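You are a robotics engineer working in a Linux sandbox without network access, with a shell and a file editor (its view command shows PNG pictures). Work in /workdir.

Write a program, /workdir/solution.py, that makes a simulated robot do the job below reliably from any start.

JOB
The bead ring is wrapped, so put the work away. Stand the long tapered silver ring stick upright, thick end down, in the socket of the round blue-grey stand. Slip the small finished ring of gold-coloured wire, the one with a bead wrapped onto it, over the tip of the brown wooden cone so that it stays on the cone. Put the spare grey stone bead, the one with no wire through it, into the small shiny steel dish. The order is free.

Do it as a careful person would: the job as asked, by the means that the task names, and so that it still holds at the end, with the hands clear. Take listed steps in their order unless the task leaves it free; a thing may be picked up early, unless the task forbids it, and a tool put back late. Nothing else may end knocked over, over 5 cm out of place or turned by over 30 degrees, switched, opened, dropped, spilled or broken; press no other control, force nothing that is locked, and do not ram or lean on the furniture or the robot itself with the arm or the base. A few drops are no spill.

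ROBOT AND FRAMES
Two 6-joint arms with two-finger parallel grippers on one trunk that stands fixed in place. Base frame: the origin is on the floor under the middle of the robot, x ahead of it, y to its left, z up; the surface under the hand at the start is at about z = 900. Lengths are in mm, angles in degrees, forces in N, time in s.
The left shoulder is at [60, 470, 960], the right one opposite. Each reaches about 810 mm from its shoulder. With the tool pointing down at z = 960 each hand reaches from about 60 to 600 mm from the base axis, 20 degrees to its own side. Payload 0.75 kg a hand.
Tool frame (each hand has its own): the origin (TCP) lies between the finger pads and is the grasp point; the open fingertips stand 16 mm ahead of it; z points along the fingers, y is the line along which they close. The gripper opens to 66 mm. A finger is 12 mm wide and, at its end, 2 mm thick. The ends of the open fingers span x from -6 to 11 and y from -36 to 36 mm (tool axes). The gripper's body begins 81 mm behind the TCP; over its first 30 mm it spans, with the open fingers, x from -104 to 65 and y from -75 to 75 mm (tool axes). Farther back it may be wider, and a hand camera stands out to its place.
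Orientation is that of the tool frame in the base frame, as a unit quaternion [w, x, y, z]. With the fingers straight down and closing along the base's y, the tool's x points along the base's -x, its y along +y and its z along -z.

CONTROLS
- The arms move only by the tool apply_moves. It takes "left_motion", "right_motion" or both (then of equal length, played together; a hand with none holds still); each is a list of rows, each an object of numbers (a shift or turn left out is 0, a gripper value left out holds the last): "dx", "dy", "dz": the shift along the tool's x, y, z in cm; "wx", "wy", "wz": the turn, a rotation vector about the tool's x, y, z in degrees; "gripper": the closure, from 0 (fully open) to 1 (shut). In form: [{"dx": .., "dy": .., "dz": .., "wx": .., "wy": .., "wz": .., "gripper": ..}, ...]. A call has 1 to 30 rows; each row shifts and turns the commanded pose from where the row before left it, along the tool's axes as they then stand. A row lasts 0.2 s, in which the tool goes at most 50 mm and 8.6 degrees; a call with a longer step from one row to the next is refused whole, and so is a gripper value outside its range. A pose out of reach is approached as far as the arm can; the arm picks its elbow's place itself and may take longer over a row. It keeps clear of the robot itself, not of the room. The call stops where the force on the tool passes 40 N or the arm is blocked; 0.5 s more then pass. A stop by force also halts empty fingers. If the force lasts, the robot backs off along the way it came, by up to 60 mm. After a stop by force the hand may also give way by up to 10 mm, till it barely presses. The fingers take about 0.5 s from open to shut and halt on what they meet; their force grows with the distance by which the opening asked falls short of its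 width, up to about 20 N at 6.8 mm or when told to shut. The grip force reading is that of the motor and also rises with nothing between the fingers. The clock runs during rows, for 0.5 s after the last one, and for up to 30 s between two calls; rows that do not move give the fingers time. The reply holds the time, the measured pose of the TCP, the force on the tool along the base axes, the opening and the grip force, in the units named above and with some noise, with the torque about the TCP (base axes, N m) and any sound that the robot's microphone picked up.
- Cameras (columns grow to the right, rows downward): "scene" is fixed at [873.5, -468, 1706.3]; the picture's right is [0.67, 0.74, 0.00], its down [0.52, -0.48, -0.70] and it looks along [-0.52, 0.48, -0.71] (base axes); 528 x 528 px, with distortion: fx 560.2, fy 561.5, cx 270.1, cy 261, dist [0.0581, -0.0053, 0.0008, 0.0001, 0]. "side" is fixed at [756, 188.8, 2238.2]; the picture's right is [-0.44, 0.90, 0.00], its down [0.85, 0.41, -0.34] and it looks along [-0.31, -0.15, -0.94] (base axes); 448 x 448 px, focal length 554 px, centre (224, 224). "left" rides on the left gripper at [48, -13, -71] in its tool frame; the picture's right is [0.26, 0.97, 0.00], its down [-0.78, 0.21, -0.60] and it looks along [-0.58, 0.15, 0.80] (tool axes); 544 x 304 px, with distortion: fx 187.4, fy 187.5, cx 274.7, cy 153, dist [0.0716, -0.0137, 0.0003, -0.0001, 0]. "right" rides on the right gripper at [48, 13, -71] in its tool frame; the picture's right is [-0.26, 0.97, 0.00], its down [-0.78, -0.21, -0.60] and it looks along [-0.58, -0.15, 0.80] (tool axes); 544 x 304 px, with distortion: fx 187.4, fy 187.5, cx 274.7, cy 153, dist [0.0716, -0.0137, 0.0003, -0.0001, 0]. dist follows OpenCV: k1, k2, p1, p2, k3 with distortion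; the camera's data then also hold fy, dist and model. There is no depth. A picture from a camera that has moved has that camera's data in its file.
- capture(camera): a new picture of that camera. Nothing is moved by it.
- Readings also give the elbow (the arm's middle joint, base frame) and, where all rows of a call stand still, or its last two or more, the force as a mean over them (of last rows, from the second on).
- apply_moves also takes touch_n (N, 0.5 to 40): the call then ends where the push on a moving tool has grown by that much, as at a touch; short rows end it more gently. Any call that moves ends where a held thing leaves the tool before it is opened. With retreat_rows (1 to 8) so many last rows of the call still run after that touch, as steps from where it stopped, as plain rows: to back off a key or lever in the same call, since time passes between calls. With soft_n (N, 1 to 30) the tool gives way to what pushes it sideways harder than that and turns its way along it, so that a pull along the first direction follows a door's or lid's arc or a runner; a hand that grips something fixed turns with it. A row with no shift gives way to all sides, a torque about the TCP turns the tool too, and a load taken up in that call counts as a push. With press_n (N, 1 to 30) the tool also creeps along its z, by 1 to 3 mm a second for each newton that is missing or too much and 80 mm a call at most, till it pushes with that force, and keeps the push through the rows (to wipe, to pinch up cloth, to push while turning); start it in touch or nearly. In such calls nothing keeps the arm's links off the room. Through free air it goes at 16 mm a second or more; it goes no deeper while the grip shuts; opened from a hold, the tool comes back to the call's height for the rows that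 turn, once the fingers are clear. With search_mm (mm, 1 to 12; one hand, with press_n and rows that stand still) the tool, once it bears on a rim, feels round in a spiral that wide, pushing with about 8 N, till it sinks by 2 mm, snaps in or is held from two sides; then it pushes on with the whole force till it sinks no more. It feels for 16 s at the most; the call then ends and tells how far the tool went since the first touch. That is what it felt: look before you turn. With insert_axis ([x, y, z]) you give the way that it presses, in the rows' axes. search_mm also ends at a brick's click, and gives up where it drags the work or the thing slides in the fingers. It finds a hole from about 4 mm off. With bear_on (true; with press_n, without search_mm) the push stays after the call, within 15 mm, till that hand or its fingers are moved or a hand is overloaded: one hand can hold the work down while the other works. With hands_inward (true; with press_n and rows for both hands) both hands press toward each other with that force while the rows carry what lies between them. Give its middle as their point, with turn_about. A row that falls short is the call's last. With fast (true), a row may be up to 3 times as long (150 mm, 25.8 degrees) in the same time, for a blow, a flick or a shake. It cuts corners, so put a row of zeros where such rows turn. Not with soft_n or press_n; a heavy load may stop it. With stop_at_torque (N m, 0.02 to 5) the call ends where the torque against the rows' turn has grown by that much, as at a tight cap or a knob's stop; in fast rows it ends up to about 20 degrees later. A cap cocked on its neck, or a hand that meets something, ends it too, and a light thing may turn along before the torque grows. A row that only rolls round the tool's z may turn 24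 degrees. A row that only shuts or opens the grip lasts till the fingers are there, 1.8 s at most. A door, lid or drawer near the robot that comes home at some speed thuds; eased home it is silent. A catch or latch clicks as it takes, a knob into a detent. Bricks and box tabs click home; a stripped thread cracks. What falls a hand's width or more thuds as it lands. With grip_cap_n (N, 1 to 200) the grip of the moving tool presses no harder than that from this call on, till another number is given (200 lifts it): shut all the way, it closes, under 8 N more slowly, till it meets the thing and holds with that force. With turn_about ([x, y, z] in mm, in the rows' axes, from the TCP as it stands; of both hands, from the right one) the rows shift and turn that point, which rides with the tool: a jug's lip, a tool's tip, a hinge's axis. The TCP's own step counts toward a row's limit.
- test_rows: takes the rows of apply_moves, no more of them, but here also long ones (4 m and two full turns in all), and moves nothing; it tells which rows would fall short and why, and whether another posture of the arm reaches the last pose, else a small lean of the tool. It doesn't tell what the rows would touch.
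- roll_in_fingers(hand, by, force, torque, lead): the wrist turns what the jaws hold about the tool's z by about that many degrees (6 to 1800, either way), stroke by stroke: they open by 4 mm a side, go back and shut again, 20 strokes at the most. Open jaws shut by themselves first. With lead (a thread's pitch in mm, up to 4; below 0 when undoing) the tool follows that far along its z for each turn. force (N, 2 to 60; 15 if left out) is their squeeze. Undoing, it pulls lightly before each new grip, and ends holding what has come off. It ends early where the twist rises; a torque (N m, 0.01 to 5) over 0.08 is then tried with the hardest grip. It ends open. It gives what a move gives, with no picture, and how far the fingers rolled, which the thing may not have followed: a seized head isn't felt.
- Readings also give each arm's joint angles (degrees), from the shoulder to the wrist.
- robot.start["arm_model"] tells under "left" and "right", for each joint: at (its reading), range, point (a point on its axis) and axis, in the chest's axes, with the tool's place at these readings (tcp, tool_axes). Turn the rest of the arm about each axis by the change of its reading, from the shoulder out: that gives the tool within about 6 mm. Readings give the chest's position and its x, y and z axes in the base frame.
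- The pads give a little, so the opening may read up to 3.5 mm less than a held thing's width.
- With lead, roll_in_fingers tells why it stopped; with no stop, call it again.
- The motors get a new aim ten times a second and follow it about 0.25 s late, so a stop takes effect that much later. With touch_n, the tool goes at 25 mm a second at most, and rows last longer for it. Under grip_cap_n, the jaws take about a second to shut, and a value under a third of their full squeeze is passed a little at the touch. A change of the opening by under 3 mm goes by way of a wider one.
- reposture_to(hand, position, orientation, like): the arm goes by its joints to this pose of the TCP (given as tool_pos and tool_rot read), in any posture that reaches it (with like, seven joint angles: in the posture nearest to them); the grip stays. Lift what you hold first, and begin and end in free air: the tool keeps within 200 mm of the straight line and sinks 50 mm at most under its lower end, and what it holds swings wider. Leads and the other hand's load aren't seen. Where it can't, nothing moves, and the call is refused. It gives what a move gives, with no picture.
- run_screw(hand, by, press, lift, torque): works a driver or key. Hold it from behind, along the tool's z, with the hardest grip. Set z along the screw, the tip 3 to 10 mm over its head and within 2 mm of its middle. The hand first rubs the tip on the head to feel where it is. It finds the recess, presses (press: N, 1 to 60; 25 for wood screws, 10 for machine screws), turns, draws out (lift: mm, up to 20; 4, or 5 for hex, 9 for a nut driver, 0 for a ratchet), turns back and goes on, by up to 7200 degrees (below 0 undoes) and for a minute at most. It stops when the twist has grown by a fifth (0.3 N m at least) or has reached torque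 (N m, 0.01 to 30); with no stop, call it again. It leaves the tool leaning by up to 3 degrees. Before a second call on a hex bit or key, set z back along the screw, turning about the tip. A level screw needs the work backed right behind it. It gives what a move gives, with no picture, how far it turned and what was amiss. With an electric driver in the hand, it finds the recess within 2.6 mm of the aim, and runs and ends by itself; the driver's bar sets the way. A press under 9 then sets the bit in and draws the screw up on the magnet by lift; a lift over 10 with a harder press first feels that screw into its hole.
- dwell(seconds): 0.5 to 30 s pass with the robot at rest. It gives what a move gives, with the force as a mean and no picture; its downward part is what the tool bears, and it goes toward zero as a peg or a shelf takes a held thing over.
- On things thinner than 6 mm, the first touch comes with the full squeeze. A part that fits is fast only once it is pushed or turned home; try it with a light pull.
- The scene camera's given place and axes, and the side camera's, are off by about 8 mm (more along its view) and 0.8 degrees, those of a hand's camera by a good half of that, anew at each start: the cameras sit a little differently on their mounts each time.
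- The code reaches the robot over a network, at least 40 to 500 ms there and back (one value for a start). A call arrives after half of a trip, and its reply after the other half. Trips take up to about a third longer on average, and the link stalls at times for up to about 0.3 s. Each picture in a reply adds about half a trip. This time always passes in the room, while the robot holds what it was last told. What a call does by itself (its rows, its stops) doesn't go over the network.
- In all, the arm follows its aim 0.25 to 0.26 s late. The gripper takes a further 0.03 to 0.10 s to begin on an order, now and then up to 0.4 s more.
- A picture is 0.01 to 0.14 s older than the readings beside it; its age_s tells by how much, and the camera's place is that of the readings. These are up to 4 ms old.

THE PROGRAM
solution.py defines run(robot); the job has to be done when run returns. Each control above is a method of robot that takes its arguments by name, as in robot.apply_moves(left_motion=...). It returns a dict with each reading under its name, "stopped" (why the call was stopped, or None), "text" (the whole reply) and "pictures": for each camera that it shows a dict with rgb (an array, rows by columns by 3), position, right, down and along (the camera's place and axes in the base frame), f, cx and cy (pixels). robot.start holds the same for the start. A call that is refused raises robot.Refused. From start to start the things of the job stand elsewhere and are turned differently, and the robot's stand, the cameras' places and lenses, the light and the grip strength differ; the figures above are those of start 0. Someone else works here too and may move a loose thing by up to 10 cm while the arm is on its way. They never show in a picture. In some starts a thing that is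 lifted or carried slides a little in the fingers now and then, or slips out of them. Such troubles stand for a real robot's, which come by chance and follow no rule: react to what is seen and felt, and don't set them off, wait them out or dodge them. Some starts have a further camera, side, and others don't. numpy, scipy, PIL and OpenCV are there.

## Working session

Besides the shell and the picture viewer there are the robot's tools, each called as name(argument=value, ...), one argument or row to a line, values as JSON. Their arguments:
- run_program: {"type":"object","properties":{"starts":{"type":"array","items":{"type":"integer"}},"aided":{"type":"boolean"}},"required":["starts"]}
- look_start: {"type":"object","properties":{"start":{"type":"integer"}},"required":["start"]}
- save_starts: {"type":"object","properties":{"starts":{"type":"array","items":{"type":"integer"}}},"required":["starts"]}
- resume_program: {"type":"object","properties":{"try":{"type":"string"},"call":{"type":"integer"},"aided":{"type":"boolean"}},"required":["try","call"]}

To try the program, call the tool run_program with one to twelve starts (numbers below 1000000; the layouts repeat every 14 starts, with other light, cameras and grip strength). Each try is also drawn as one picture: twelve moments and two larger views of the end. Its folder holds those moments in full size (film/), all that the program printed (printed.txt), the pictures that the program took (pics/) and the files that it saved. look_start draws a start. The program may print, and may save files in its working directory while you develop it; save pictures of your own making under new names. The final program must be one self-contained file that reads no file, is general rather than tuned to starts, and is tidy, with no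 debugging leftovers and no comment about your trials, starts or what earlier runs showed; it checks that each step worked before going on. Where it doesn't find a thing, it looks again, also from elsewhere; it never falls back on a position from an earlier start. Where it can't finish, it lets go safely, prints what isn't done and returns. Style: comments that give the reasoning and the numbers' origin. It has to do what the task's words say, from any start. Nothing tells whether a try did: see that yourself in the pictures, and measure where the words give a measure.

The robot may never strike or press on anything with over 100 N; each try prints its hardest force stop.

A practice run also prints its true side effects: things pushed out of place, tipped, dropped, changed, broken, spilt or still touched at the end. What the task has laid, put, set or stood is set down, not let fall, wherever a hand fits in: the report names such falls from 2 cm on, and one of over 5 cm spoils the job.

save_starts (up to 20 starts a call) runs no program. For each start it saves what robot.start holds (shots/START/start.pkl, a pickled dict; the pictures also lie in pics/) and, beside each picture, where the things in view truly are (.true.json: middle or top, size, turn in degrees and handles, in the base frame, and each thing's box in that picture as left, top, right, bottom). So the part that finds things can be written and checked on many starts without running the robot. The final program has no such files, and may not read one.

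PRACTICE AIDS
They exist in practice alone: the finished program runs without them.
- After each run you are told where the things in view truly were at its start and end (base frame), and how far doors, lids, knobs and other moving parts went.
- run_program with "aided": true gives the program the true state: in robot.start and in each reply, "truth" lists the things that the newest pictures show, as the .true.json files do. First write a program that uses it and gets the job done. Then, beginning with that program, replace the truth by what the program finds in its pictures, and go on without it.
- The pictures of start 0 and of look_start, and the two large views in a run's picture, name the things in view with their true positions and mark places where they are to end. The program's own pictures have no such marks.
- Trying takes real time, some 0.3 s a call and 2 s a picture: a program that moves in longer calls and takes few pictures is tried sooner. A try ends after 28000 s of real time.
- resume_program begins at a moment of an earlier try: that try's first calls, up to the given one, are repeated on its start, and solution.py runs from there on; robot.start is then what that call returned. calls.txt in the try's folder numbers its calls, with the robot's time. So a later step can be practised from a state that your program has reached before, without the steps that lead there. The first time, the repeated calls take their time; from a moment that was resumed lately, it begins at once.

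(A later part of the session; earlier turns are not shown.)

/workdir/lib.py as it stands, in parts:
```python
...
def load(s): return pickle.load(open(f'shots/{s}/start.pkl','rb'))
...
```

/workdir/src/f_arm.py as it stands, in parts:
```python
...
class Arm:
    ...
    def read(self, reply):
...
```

View /workdir/pics/m.png

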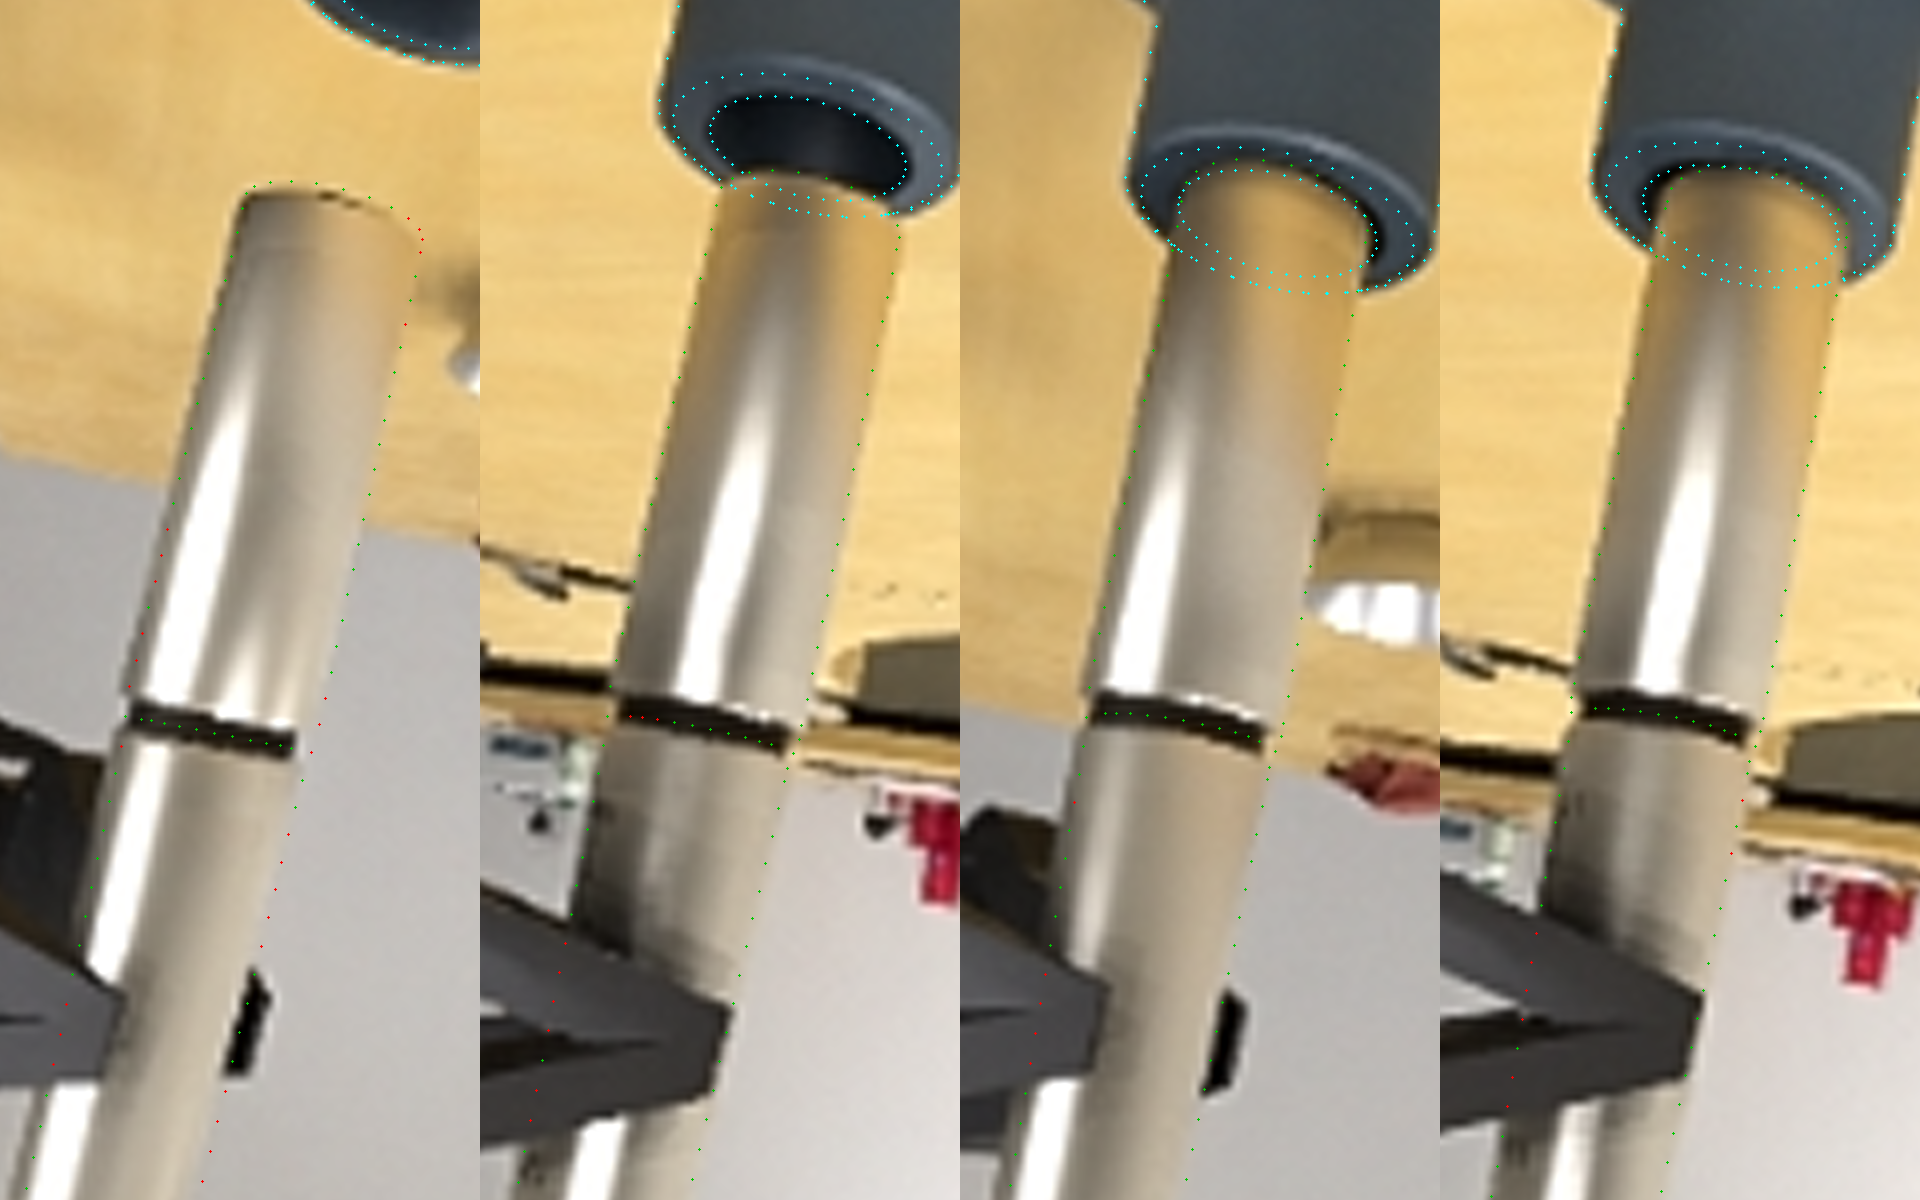

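```bash
cd /workdir && grep -H "LOOK.*'stick',)" runs/00[89]*/printed.txt | cut -c1-200; python3 - <<'E'
import pickle,re,glob,cv2,numpy as np
ims=[]
for d in ('009_start1','009_start0','008_start4'):
    log=pickle.load(open(f'/workdir/runs/{d}/log.pkl','rb'))
    for m in re.finditer(r"LOOK (\d+) (.) \('stick',\)",open(f'/workdir/runs/{d}/printed.txt').read()):
        i=int(m[1]); im=np.ascontiguousarray(list(log[i][2]['pictures'].values())[0]['rgb'][...,::-1])[:,130:420]
        im=cv2.resize(im,None,fx=1.3,fy=1.3,interpolation=cv2.INTER_CUBIC); cv2.putText(im,f'{d[4:]} {i}',(5,15),0,0.5,(0,0,255),1); ims.append(im)
ims=ims[:15]
while len(ims)%5: ims.append(ims[0]*0)
cv2.imwrite('/workdir/pics/m.png',np.vstack([np.hstack(ims[i:i+5]) for i in range(0,len(ims),5)]))
E
```

```text
runs/008_start1/printed.txt:  LOOK 10 r ('stick',) ok 1.3s dish*:0.07 stand*:0.28 lying_stick*:0.78 lying_stick*:0.44 lying_stick*:0.23 [m1 d2.6 n59 r0.61]
runs/008_start4/printed.txt:  LOOK 10 r ('stick',) MISS 1.5s dish*:0.16 dish*:0.06 stand*:0.20 stand*:0.12 lying_stick*:0.37 lying_stick*:0.44
runs/008_start4/printed.txt:  LOOK 12 r ('stick',) MISS 1.9s dish*:0.09 dish*:0.06 dish*:0.32 stand*:0.19 stand*:0.26 stand*:0.10 lying_stick*:0.29 lying_stick*:0.27 lying_stick*:0.30 lying_stick*:0.5
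runs/008_start4/printed.txt:  LOOK 17 r ('stick',) MISS 2.7s dish*:0.12 dish*:0.12 dish*:0.19 dish*:0.10 dish*:0.09 dish*:0.09 stand*:0.24 stand*:0.18 stand*:0.17 stand*:0.19 stand*:0.22 stand*:0.23 l
runs/008_start4/printed.txt:  LOOK 19 r ('stick',) MISS 2.8s dish*:0.15 dish*:0.10 dish*:0.11 dish*:0.09 dish*:0.09 dish*:0.14 stand*:0.17 stand*:0.21 stand*:0.23 stand*:0.17 stand*:0.01 stand*:0.21 l
runs/008_start4/printed.txt:  LOOK 21 r ('stick',) MISS 2.4s dish*:0.08 dish*:0.11 dish*:0.20 dish*:0.12 dish*:0.13 stand*:0.27 stand*:0.27 stand*:0.18 stand*:0.19 stand*:0.20 lying_stick*:0.02 lying_
runs/008_start4/printed.txt:  LOOK 23 r ('stick',) MISS 2.3s dish*:0.44 dish*:0.18 dish*:0.12 dish*:0.14 dish*:0.14 stand*:0.32 stand*:0.29 stand*:0.20 stand*:0.17 stand*:0.25 lying_stick*:0.03
runs/008_start4/printed.txt:  LOOK 25 r ('stick',) MISS 2.1s dish*:0.14 dish*:0.18 dish*:0.15 dish*:0.15 dish*:0.15 stand*:0.16 stand*:0.23 stand*:0.23 stand*:0.16 stand*:0.17 lying_stick*:0.02 lying_
runs/008_start4/printed.txt:  LOOK 27 r ('stick',) MISS 2.3s dish*:0.10 dish*:0.16 dish*:0.08 dish*:0.15 dish*:0.17 stand*:0.24 stand*:0.24 stand*:0.20 stand*:0.20 stand*:0.22 lying_stick*:0.02 lying_
runs/008_start4/printed.txt:  LOOK 29 r ('stick',) ok 3.3s stand:0.39 stand*:0.45 stand*:0.25 stand*:0.47 stand*:0.15 dish*:0.93 dish*:0.15 dish*:0.08 dish*:0.25 dish*:0.10 dish*:0.11 stand*:0.41 stan
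runs/009_start0/printed.txt:  LOOK 10 l ('stick',) ok 1.3s dish*:0.53 lying_stick*:0.83 lying_stick*:0.82 lying_stick*:0.47 lying_stick*:0.55 [m0 d2.0 n79 r0.64]
runs/009_start0/printed.txt:  LOOK 61 l ('stick',) ok 0.4s dish:0.61 [m1 d3.4 n36 r0.52] lying_stick:0.81 [m0 d2.1 n78 r0.76]
runs/009_start0/printed.txt:  LOOK 63 l ('stick',) ok 0.2s lying_stick:0.78 [m7 d4.6 n71 r0.63]
runs/009_start1/printed.txt:  LOOK 10 r ('stick',) ok 1.7s lying_stick*:0.77 lying_stick*:0.77 lying_stick*:0.49 lying_stick*:0.49 lying_stick*:0.41 [m0 d0.9 n68 r0.65]
runs/009_start1/printed.txt:  LOOK 60 r ('stick',) ok 0.3s lying_stick:0.77 [m0 d0.7 n63 r0.72]
runs/009_start1/printed.txt:  LOOK 62 r ('stick',) ok 0.2s lying_stick:0.73 [m5 d2.3 n74 r0.80]
runs/009_start1/printed.txt:  LOOK 67 r ('stick',) ok 0.2s lying_stick:0.65 [m4 d1.8 n53 r0.67]
runs/009_start1/printed.txt:  LOOK 74 r ('stick',) ok 1.7s dish:0.64 [m2 d2.8 n31 r0.37] lying_stick:0.43 lying_stick*:0.74 lying_stick*:0.74 lying_stick*:0.42 lying_stick*:0.42 [m0 d0.5 n74 r0.74]
runs/009_start1/printed.txt:  LOOK 76 r ('stick',) ok 0.2s lying_stick:0.46 [m2 d1.4 n42 r0.59]
runs/009_start1/printed.txt:  LOOK 80 r ('stick',) MISS 1.6s lying_stick:0.45 lying_stick*:0.44 lying_stick*:0.48
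runs/009_start1/printed.txt:  LOOK 83 r ('stick',) ok 0.3s raised_stick:0.53 [m1 d1.6 n96 r0.82]
runs/009_start10/printed.txt:  LOOK 10 r ('stick',) ok 1.8s cone:0.62 [m1 d1.7 n60 r0.27] lying_stick*:0.46 lying_stick*:0.42 lying_stick*:0.58 [m0 d1.9 n46 r0.76]
```

View /workdir/pics/m.png

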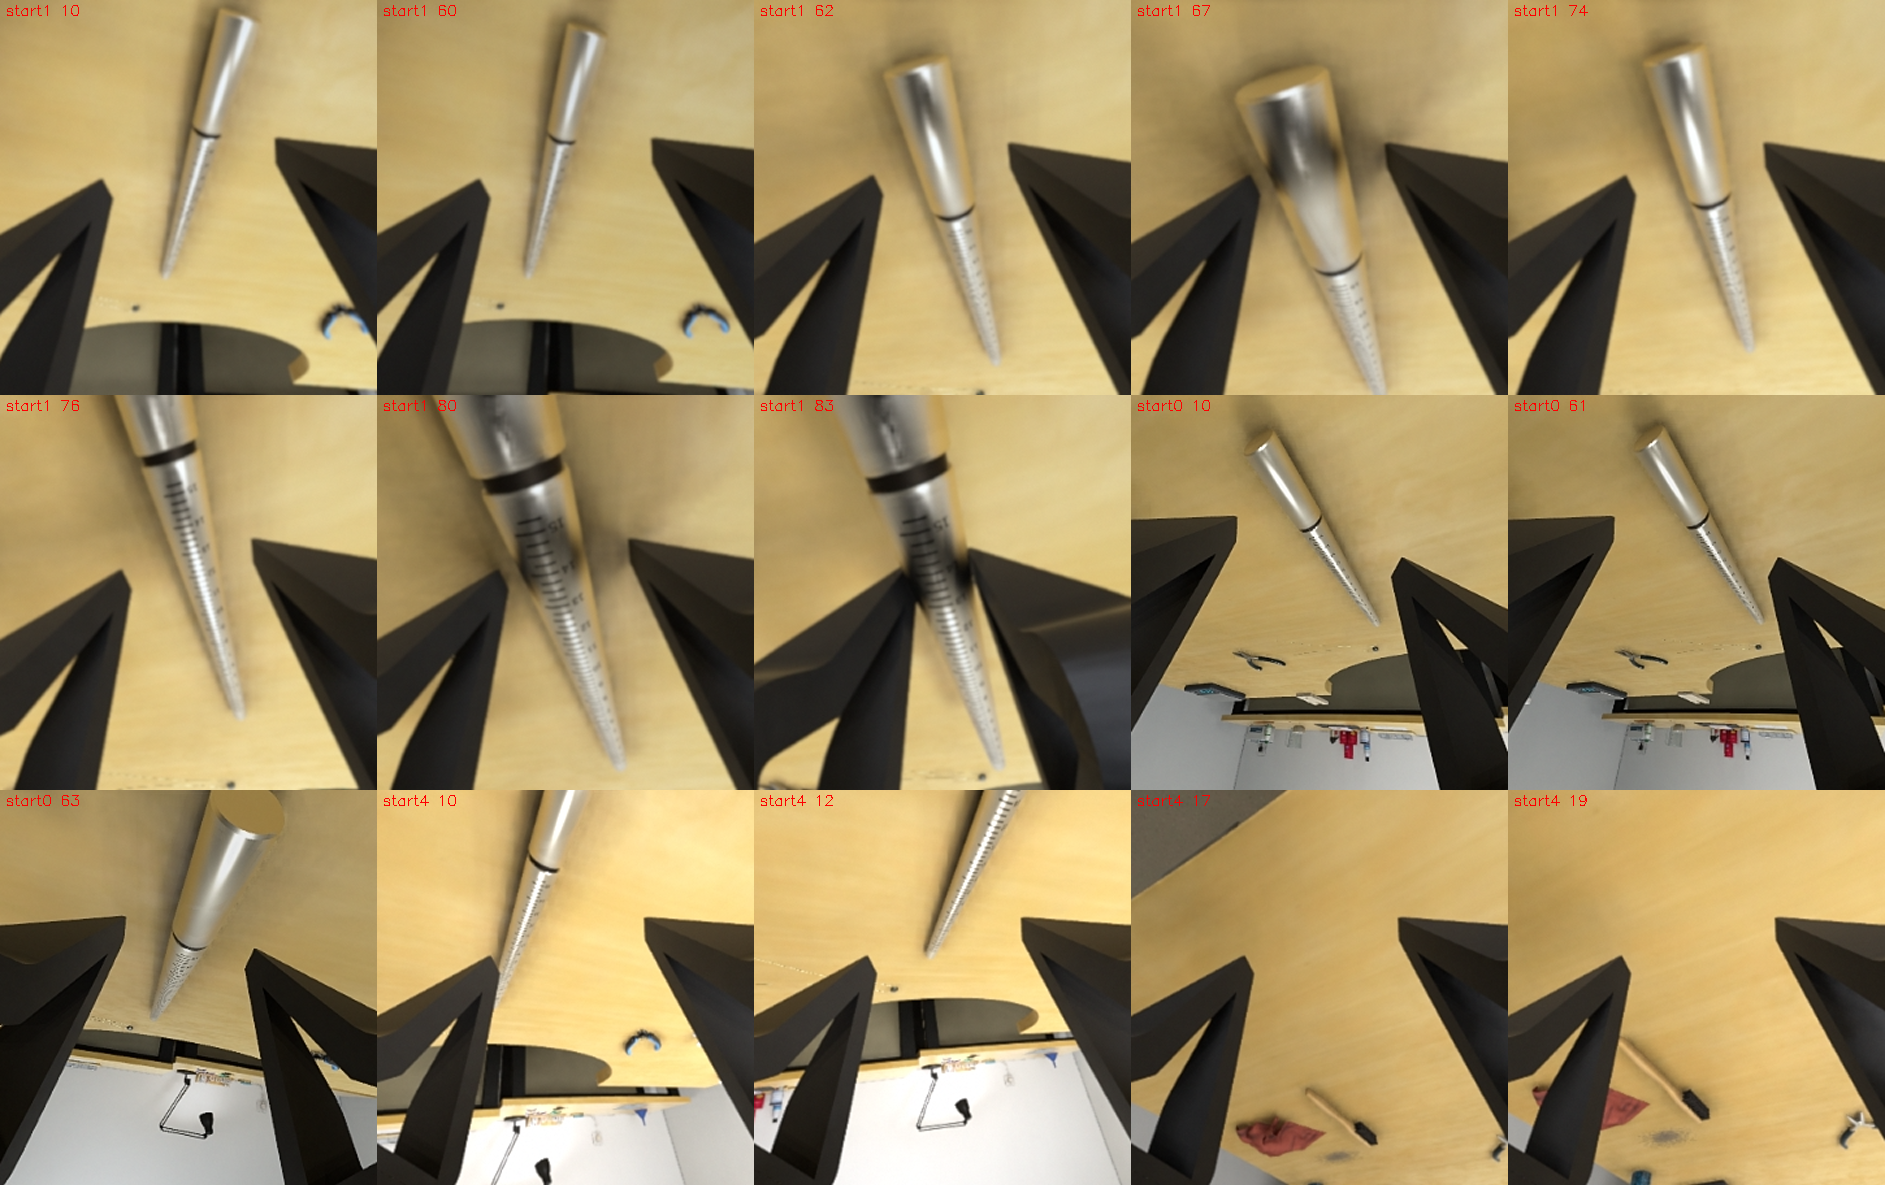

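```bash
cd /workdir && python3 - <<'E'
import pickle,re,glob,cv2,numpy as np,json
for s in (0,1,10):
    t=json.load(open(glob.glob(f'/workdir/shots/{s}/**/*scene.true.json',recursive=True)[0]))
    for x in (t['things'] if isinstance(t,dict) else t):
        if x['name']=='ring stick': print(x)
ims=[]
for d in ('009_start1','009_start0','009_start10'):
    log=pickle.load(open(f'/workdir/runs/{d}/log.pkl','rb'))
    for m in re.finditer(r"LOOK (\d+) (.) \('bead',\)",open(f'/workdir/runs/{d}/printed.txt').read()):
        i=int(m[1]); im=np.ascontiguousarray(list(log[i][2]['pictures'].values())[0]['rgb'][...,::-1])
        g=cv2.GaussianBlur(im[...,2].astype(float),(0,0),3); g=g-cv2.GaussianBlur(g,(0,0),9); y,x=np.unravel_index(g[60:135,258:300].argmin(),(75,42)); y+=60;x+=258
        im=cv2.resize(im[y-24:y+24,x-24:x+24],None,fx=8,fy=8,interpolation=cv2.INTER_CUBIC); cv2.putText(im,f'{d[4:]} {i}',(5,15),0,0.5,(0,0,255),1); ims.append(im)
while len(ims)%5: ims.append(ims[0]*0)
cv2.imwrite('/workdir/pics/m.png',np.vstack([np.hstack(ims[i:i+5]) for i in range(0,len(ims),5)]))
E
grep -h -A6 "GRIP (0, 200) gap=\(10\|11\|4\|9\)\." runs/009_start[01]/printed.txt | cut -c1-200; grep -h "LOOK.*\(dish\|cone\)',)" runs/009_start[01]/printed.txt | cut -c1-120
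```

```text
{'name': 'ring stick', 'centre': [645.0, 39.0, 910.0], 'size': [25.0, 25.0, 290.0], 'yaw': -90.0, 'tilt': 92, 'foot_top_z': [891.0, 929.0], 'box': [339, 322, 491, 448]}
{'name': 'ring stick', 'centre': [645.0, -211.0, 910.0], 'size': [25.0, 25.0, 290.0], 'yaw': -90.0, 'tilt': 92, 'foot_top_z': [891.0, 929.0], 'box': [56, 311, 166, 386]}
{'name': 'ring stick', 'centre': [645.0, -61.0, 910.0], 'size': [25.0, 25.0, 290.0], 'yaw': -90.0, 'tilt': 92, 'foot_top_z': [891.0, 929.0], 'box': [69, 327, 192, 422]}
 22 r GRIP (0, 200) gap=10.2 gf=20.0 tip=[ 254.7 -121.1  899.3]
 23 r t=77 line<lift              to=[ 257. -120.  941.] err=[-0.4 -1.4 -4. ] res=[-0.   0.4  0.2 -0.1  0.  -0.1] sag=[-0.  -1.   0.   0.4 -0.3 -0.2] f=[ 0. -0. -4.] gap=10.2
 24 r t=81 travel<approach        to=[ 457. -154.  970.] err=[-0.6  1.8  3.1] res=[ 0.2  0.  -0.7  0.   0.6 -0.2] sag=[-0.1 -1.   0.4  0.4 -0.6 -0. ] f=[-2. -2.  0.] gap=10.3
  LOOK 25 r ('dish',) ok 0.2s dish:0.69 [m1 d1.2 n54 r0.37]
 26 r t=85 line<put_bead          to=[ 457. -155.  925.] err=[0.5 0.1 2.4] res=[ 0.  -0.1 -0.1  0.   0.1  0. ] sag=[-0.1 -1.   0.4  0.4 -0.6 -0. ] f=[-11.  -8.  -4.] gap=10.3
 27 r GRIP (24.3,) gap=24.1 gf=0.0 tip=[ 454.9 -156.   910.6]
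 28 r t=89 line<put_bead          to=[ 457. -154.  972.] err=[-0.3 -0.3 -7.3] res=[-0.1  0.6  0.3 -0.1 -0.1  0.1] sag=[-0.1 -1.4  0.3  0.5 -0.5 -0.1] f=[-6. -5. -6.] gap=24.1
--
 21 r GRIP (0, 200) gap=10.1 gf=31.8 tip=[ 287.1 -402.6  898.7]
 22 r t=65 line<lift              to=[ 289. -405.  940.] err=[-0.4 -0.8  0.6] res=[-0.3 -0.1 -0.1  0.2  0.3 -0.5] sag=[ 0.2 -0.1 -0.1 -0.1 -0.1  0.3] f=[2. 2. 0.] gap=10.1
 23 r t=70 travel<approach        to=[ 473. -372.  970.] err=[-0.4  1.5 -1.6] res=[ 0.2  0.3 -0.1 -0.1  0.3  0.2] sag=[ 0.1 -0.3 -0.  -0.1 -0.2  0.2] f=[-2.  0. -0.] gap=10.1
  LOOK 24 r ('dish',) ok 0.3s dish:0.69 [m1 d1.0 n53 r0.27]
 25 r t=73 line<put_bead          to=[ 474. -372.  924.] err=[1.7 1.5 0.6] res=[ 0.1  0.2 -0.4  0.   0.   0.4] sag=[ 0.1 -0.3 -0.  -0.1 -0.2  0.2] f=[ 2. -0. -1.] gap=10.1
 26 r GRIP (24.1,) gap=23.9 gf=0.0 tip=[ 473.  -370.8  908.4]
 27 r t=77 line<put_bead          to=[ 476. -370.  970.] err=[-0.1  0.2 -5. ] res=[ 0.   0.6  0.2 -0.1 -0.2 -0. ] sag=[ 0.1 -0.7 -0.1 -0.  -0.1  0.2] f=[-5. -2. -7.] gap=23.9
  LOOK 2 l ('cone',) ok 1.3s fing:0.99 [m1 d3.2 n60 r0.30] stand*:0.83 [m0 d3.9 n65 r0.25] cone*:0.83 [m0 d0.8 n62 r0.27
  LOOK 13 r ('dish',) ok 0.7s dish*:0.88 [m1 d1.0 n71 r0.35]
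  LOOK 25 r ('dish',) ok 0.2s dish:0.69 [m1 d1.2 n54 r0.37]
  LOOK 30 r ('dish',) ok 0.3s dish:0.79 [m0 d0.6 n66 r0.51]
  LOOK 32 r ('dish',) ok 0.2s dish:0.83 [m0 d0.5 n66 r0.36]
  LOOK 48 l ('cone',) ok 0.4s stand:0.76 [m0 d0.5 n44 r0.31] cone:0.59 [m0 d0.4 n46 r0.26]
  LOOK 51 l ('cone',) ok 0.4s stand:0.68 [m0 d0.3 n39 r0.26] cone:0.66 [m0 d0.2 n51 r0.27]
  LOOK 57 l ('cone',) ok 0.5s stand:0.72 [m0 d0.6 n41 r0.17] cone:0.78 [m0 d0.5 n58 r0.22]
  LOOK 59 l ('cone',) ok 0.4s stand:0.84 [m0 d0.4 n53 r0.22] cone:0.80 [m0 d0.1 n61 r0.22]
  LOOK 3 l ('cone',) ok 1.5s fing:0.89 [m2 d3.8 n56 r0.32] stand*:0.49 cone*:0.66 [m1 d1.4 n69 r0.30]
  LOOK 12 r ('dish',) ok 0.8s dish*:0.87 [m0 d1.0 n72 r0.32]
  LOOK 24 r ('dish',) ok 0.3s dish:0.69 [m1 d1.0 n53 r0.27]
  LOOK 29 r ('dish',) ok 0.2s dish:0.84 [m1 d0.4 n70 r0.44]
  LOOK 31 r ('dish',) ok 0.2s dish:0.87 [m0 d1.2 n72 r0.29]
  LOOK 47 l ('cone',) ok 0.4s stand:0.84 [m0 d1.0 n60 r0.30] cone:0.65 [m0 d0.7 n41 r0.25]
  LOOK 49 l ('cone',) ok 0.4s stand:0.85 [m0 d0.1 n63 r0.25] cone:0.70 [m0 d0.3 n50 r0.28]
  LOOK 55 l ('cone',) ok 0.5s stand:0.86 [m0 d0.4 n61 r0.25] cone:0.79 [m0 d0.2 n55 r0.30]
  LOOK 57 l ('cone',) ok 1.0s stand:0.45 stand*:0.43 cone:0.81 [m0 d0.1 n71 r0.35]
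```

```bash
cd /workdir && cp pics/m.png pics/beads.png && python3 - <<'E'
import pickle,re,glob,cv2,numpy as np,json
ims=[]
for d,I in (('009_start0',(30,32,57,59)),('009_start1',(29,31,55,57))):
    log=pickle.load(open(f'/workdir/runs/{d}/log.pkl','rb'))
    for i in I:
        im=np.ascontiguousarray(list(log[i][2]['pictures'].values())[0]['rgb'][...,::-1])[0:200,195:355]
        im=cv2.resize(im,None,fx=3,fy=3,interpolation=cv2.INTER_CUBIC); cv2.putText(im,f'{d[4:]} {i}',(5,15),0,0.5,(0,0,255),1); ims.append(im)
cv2.imwrite('/workdir/pics/m.png',np.vstack([np.hstack(ims[i:i+4]) for i in range(0,len(ims),4)]))
E
```

```text
(no output)
```

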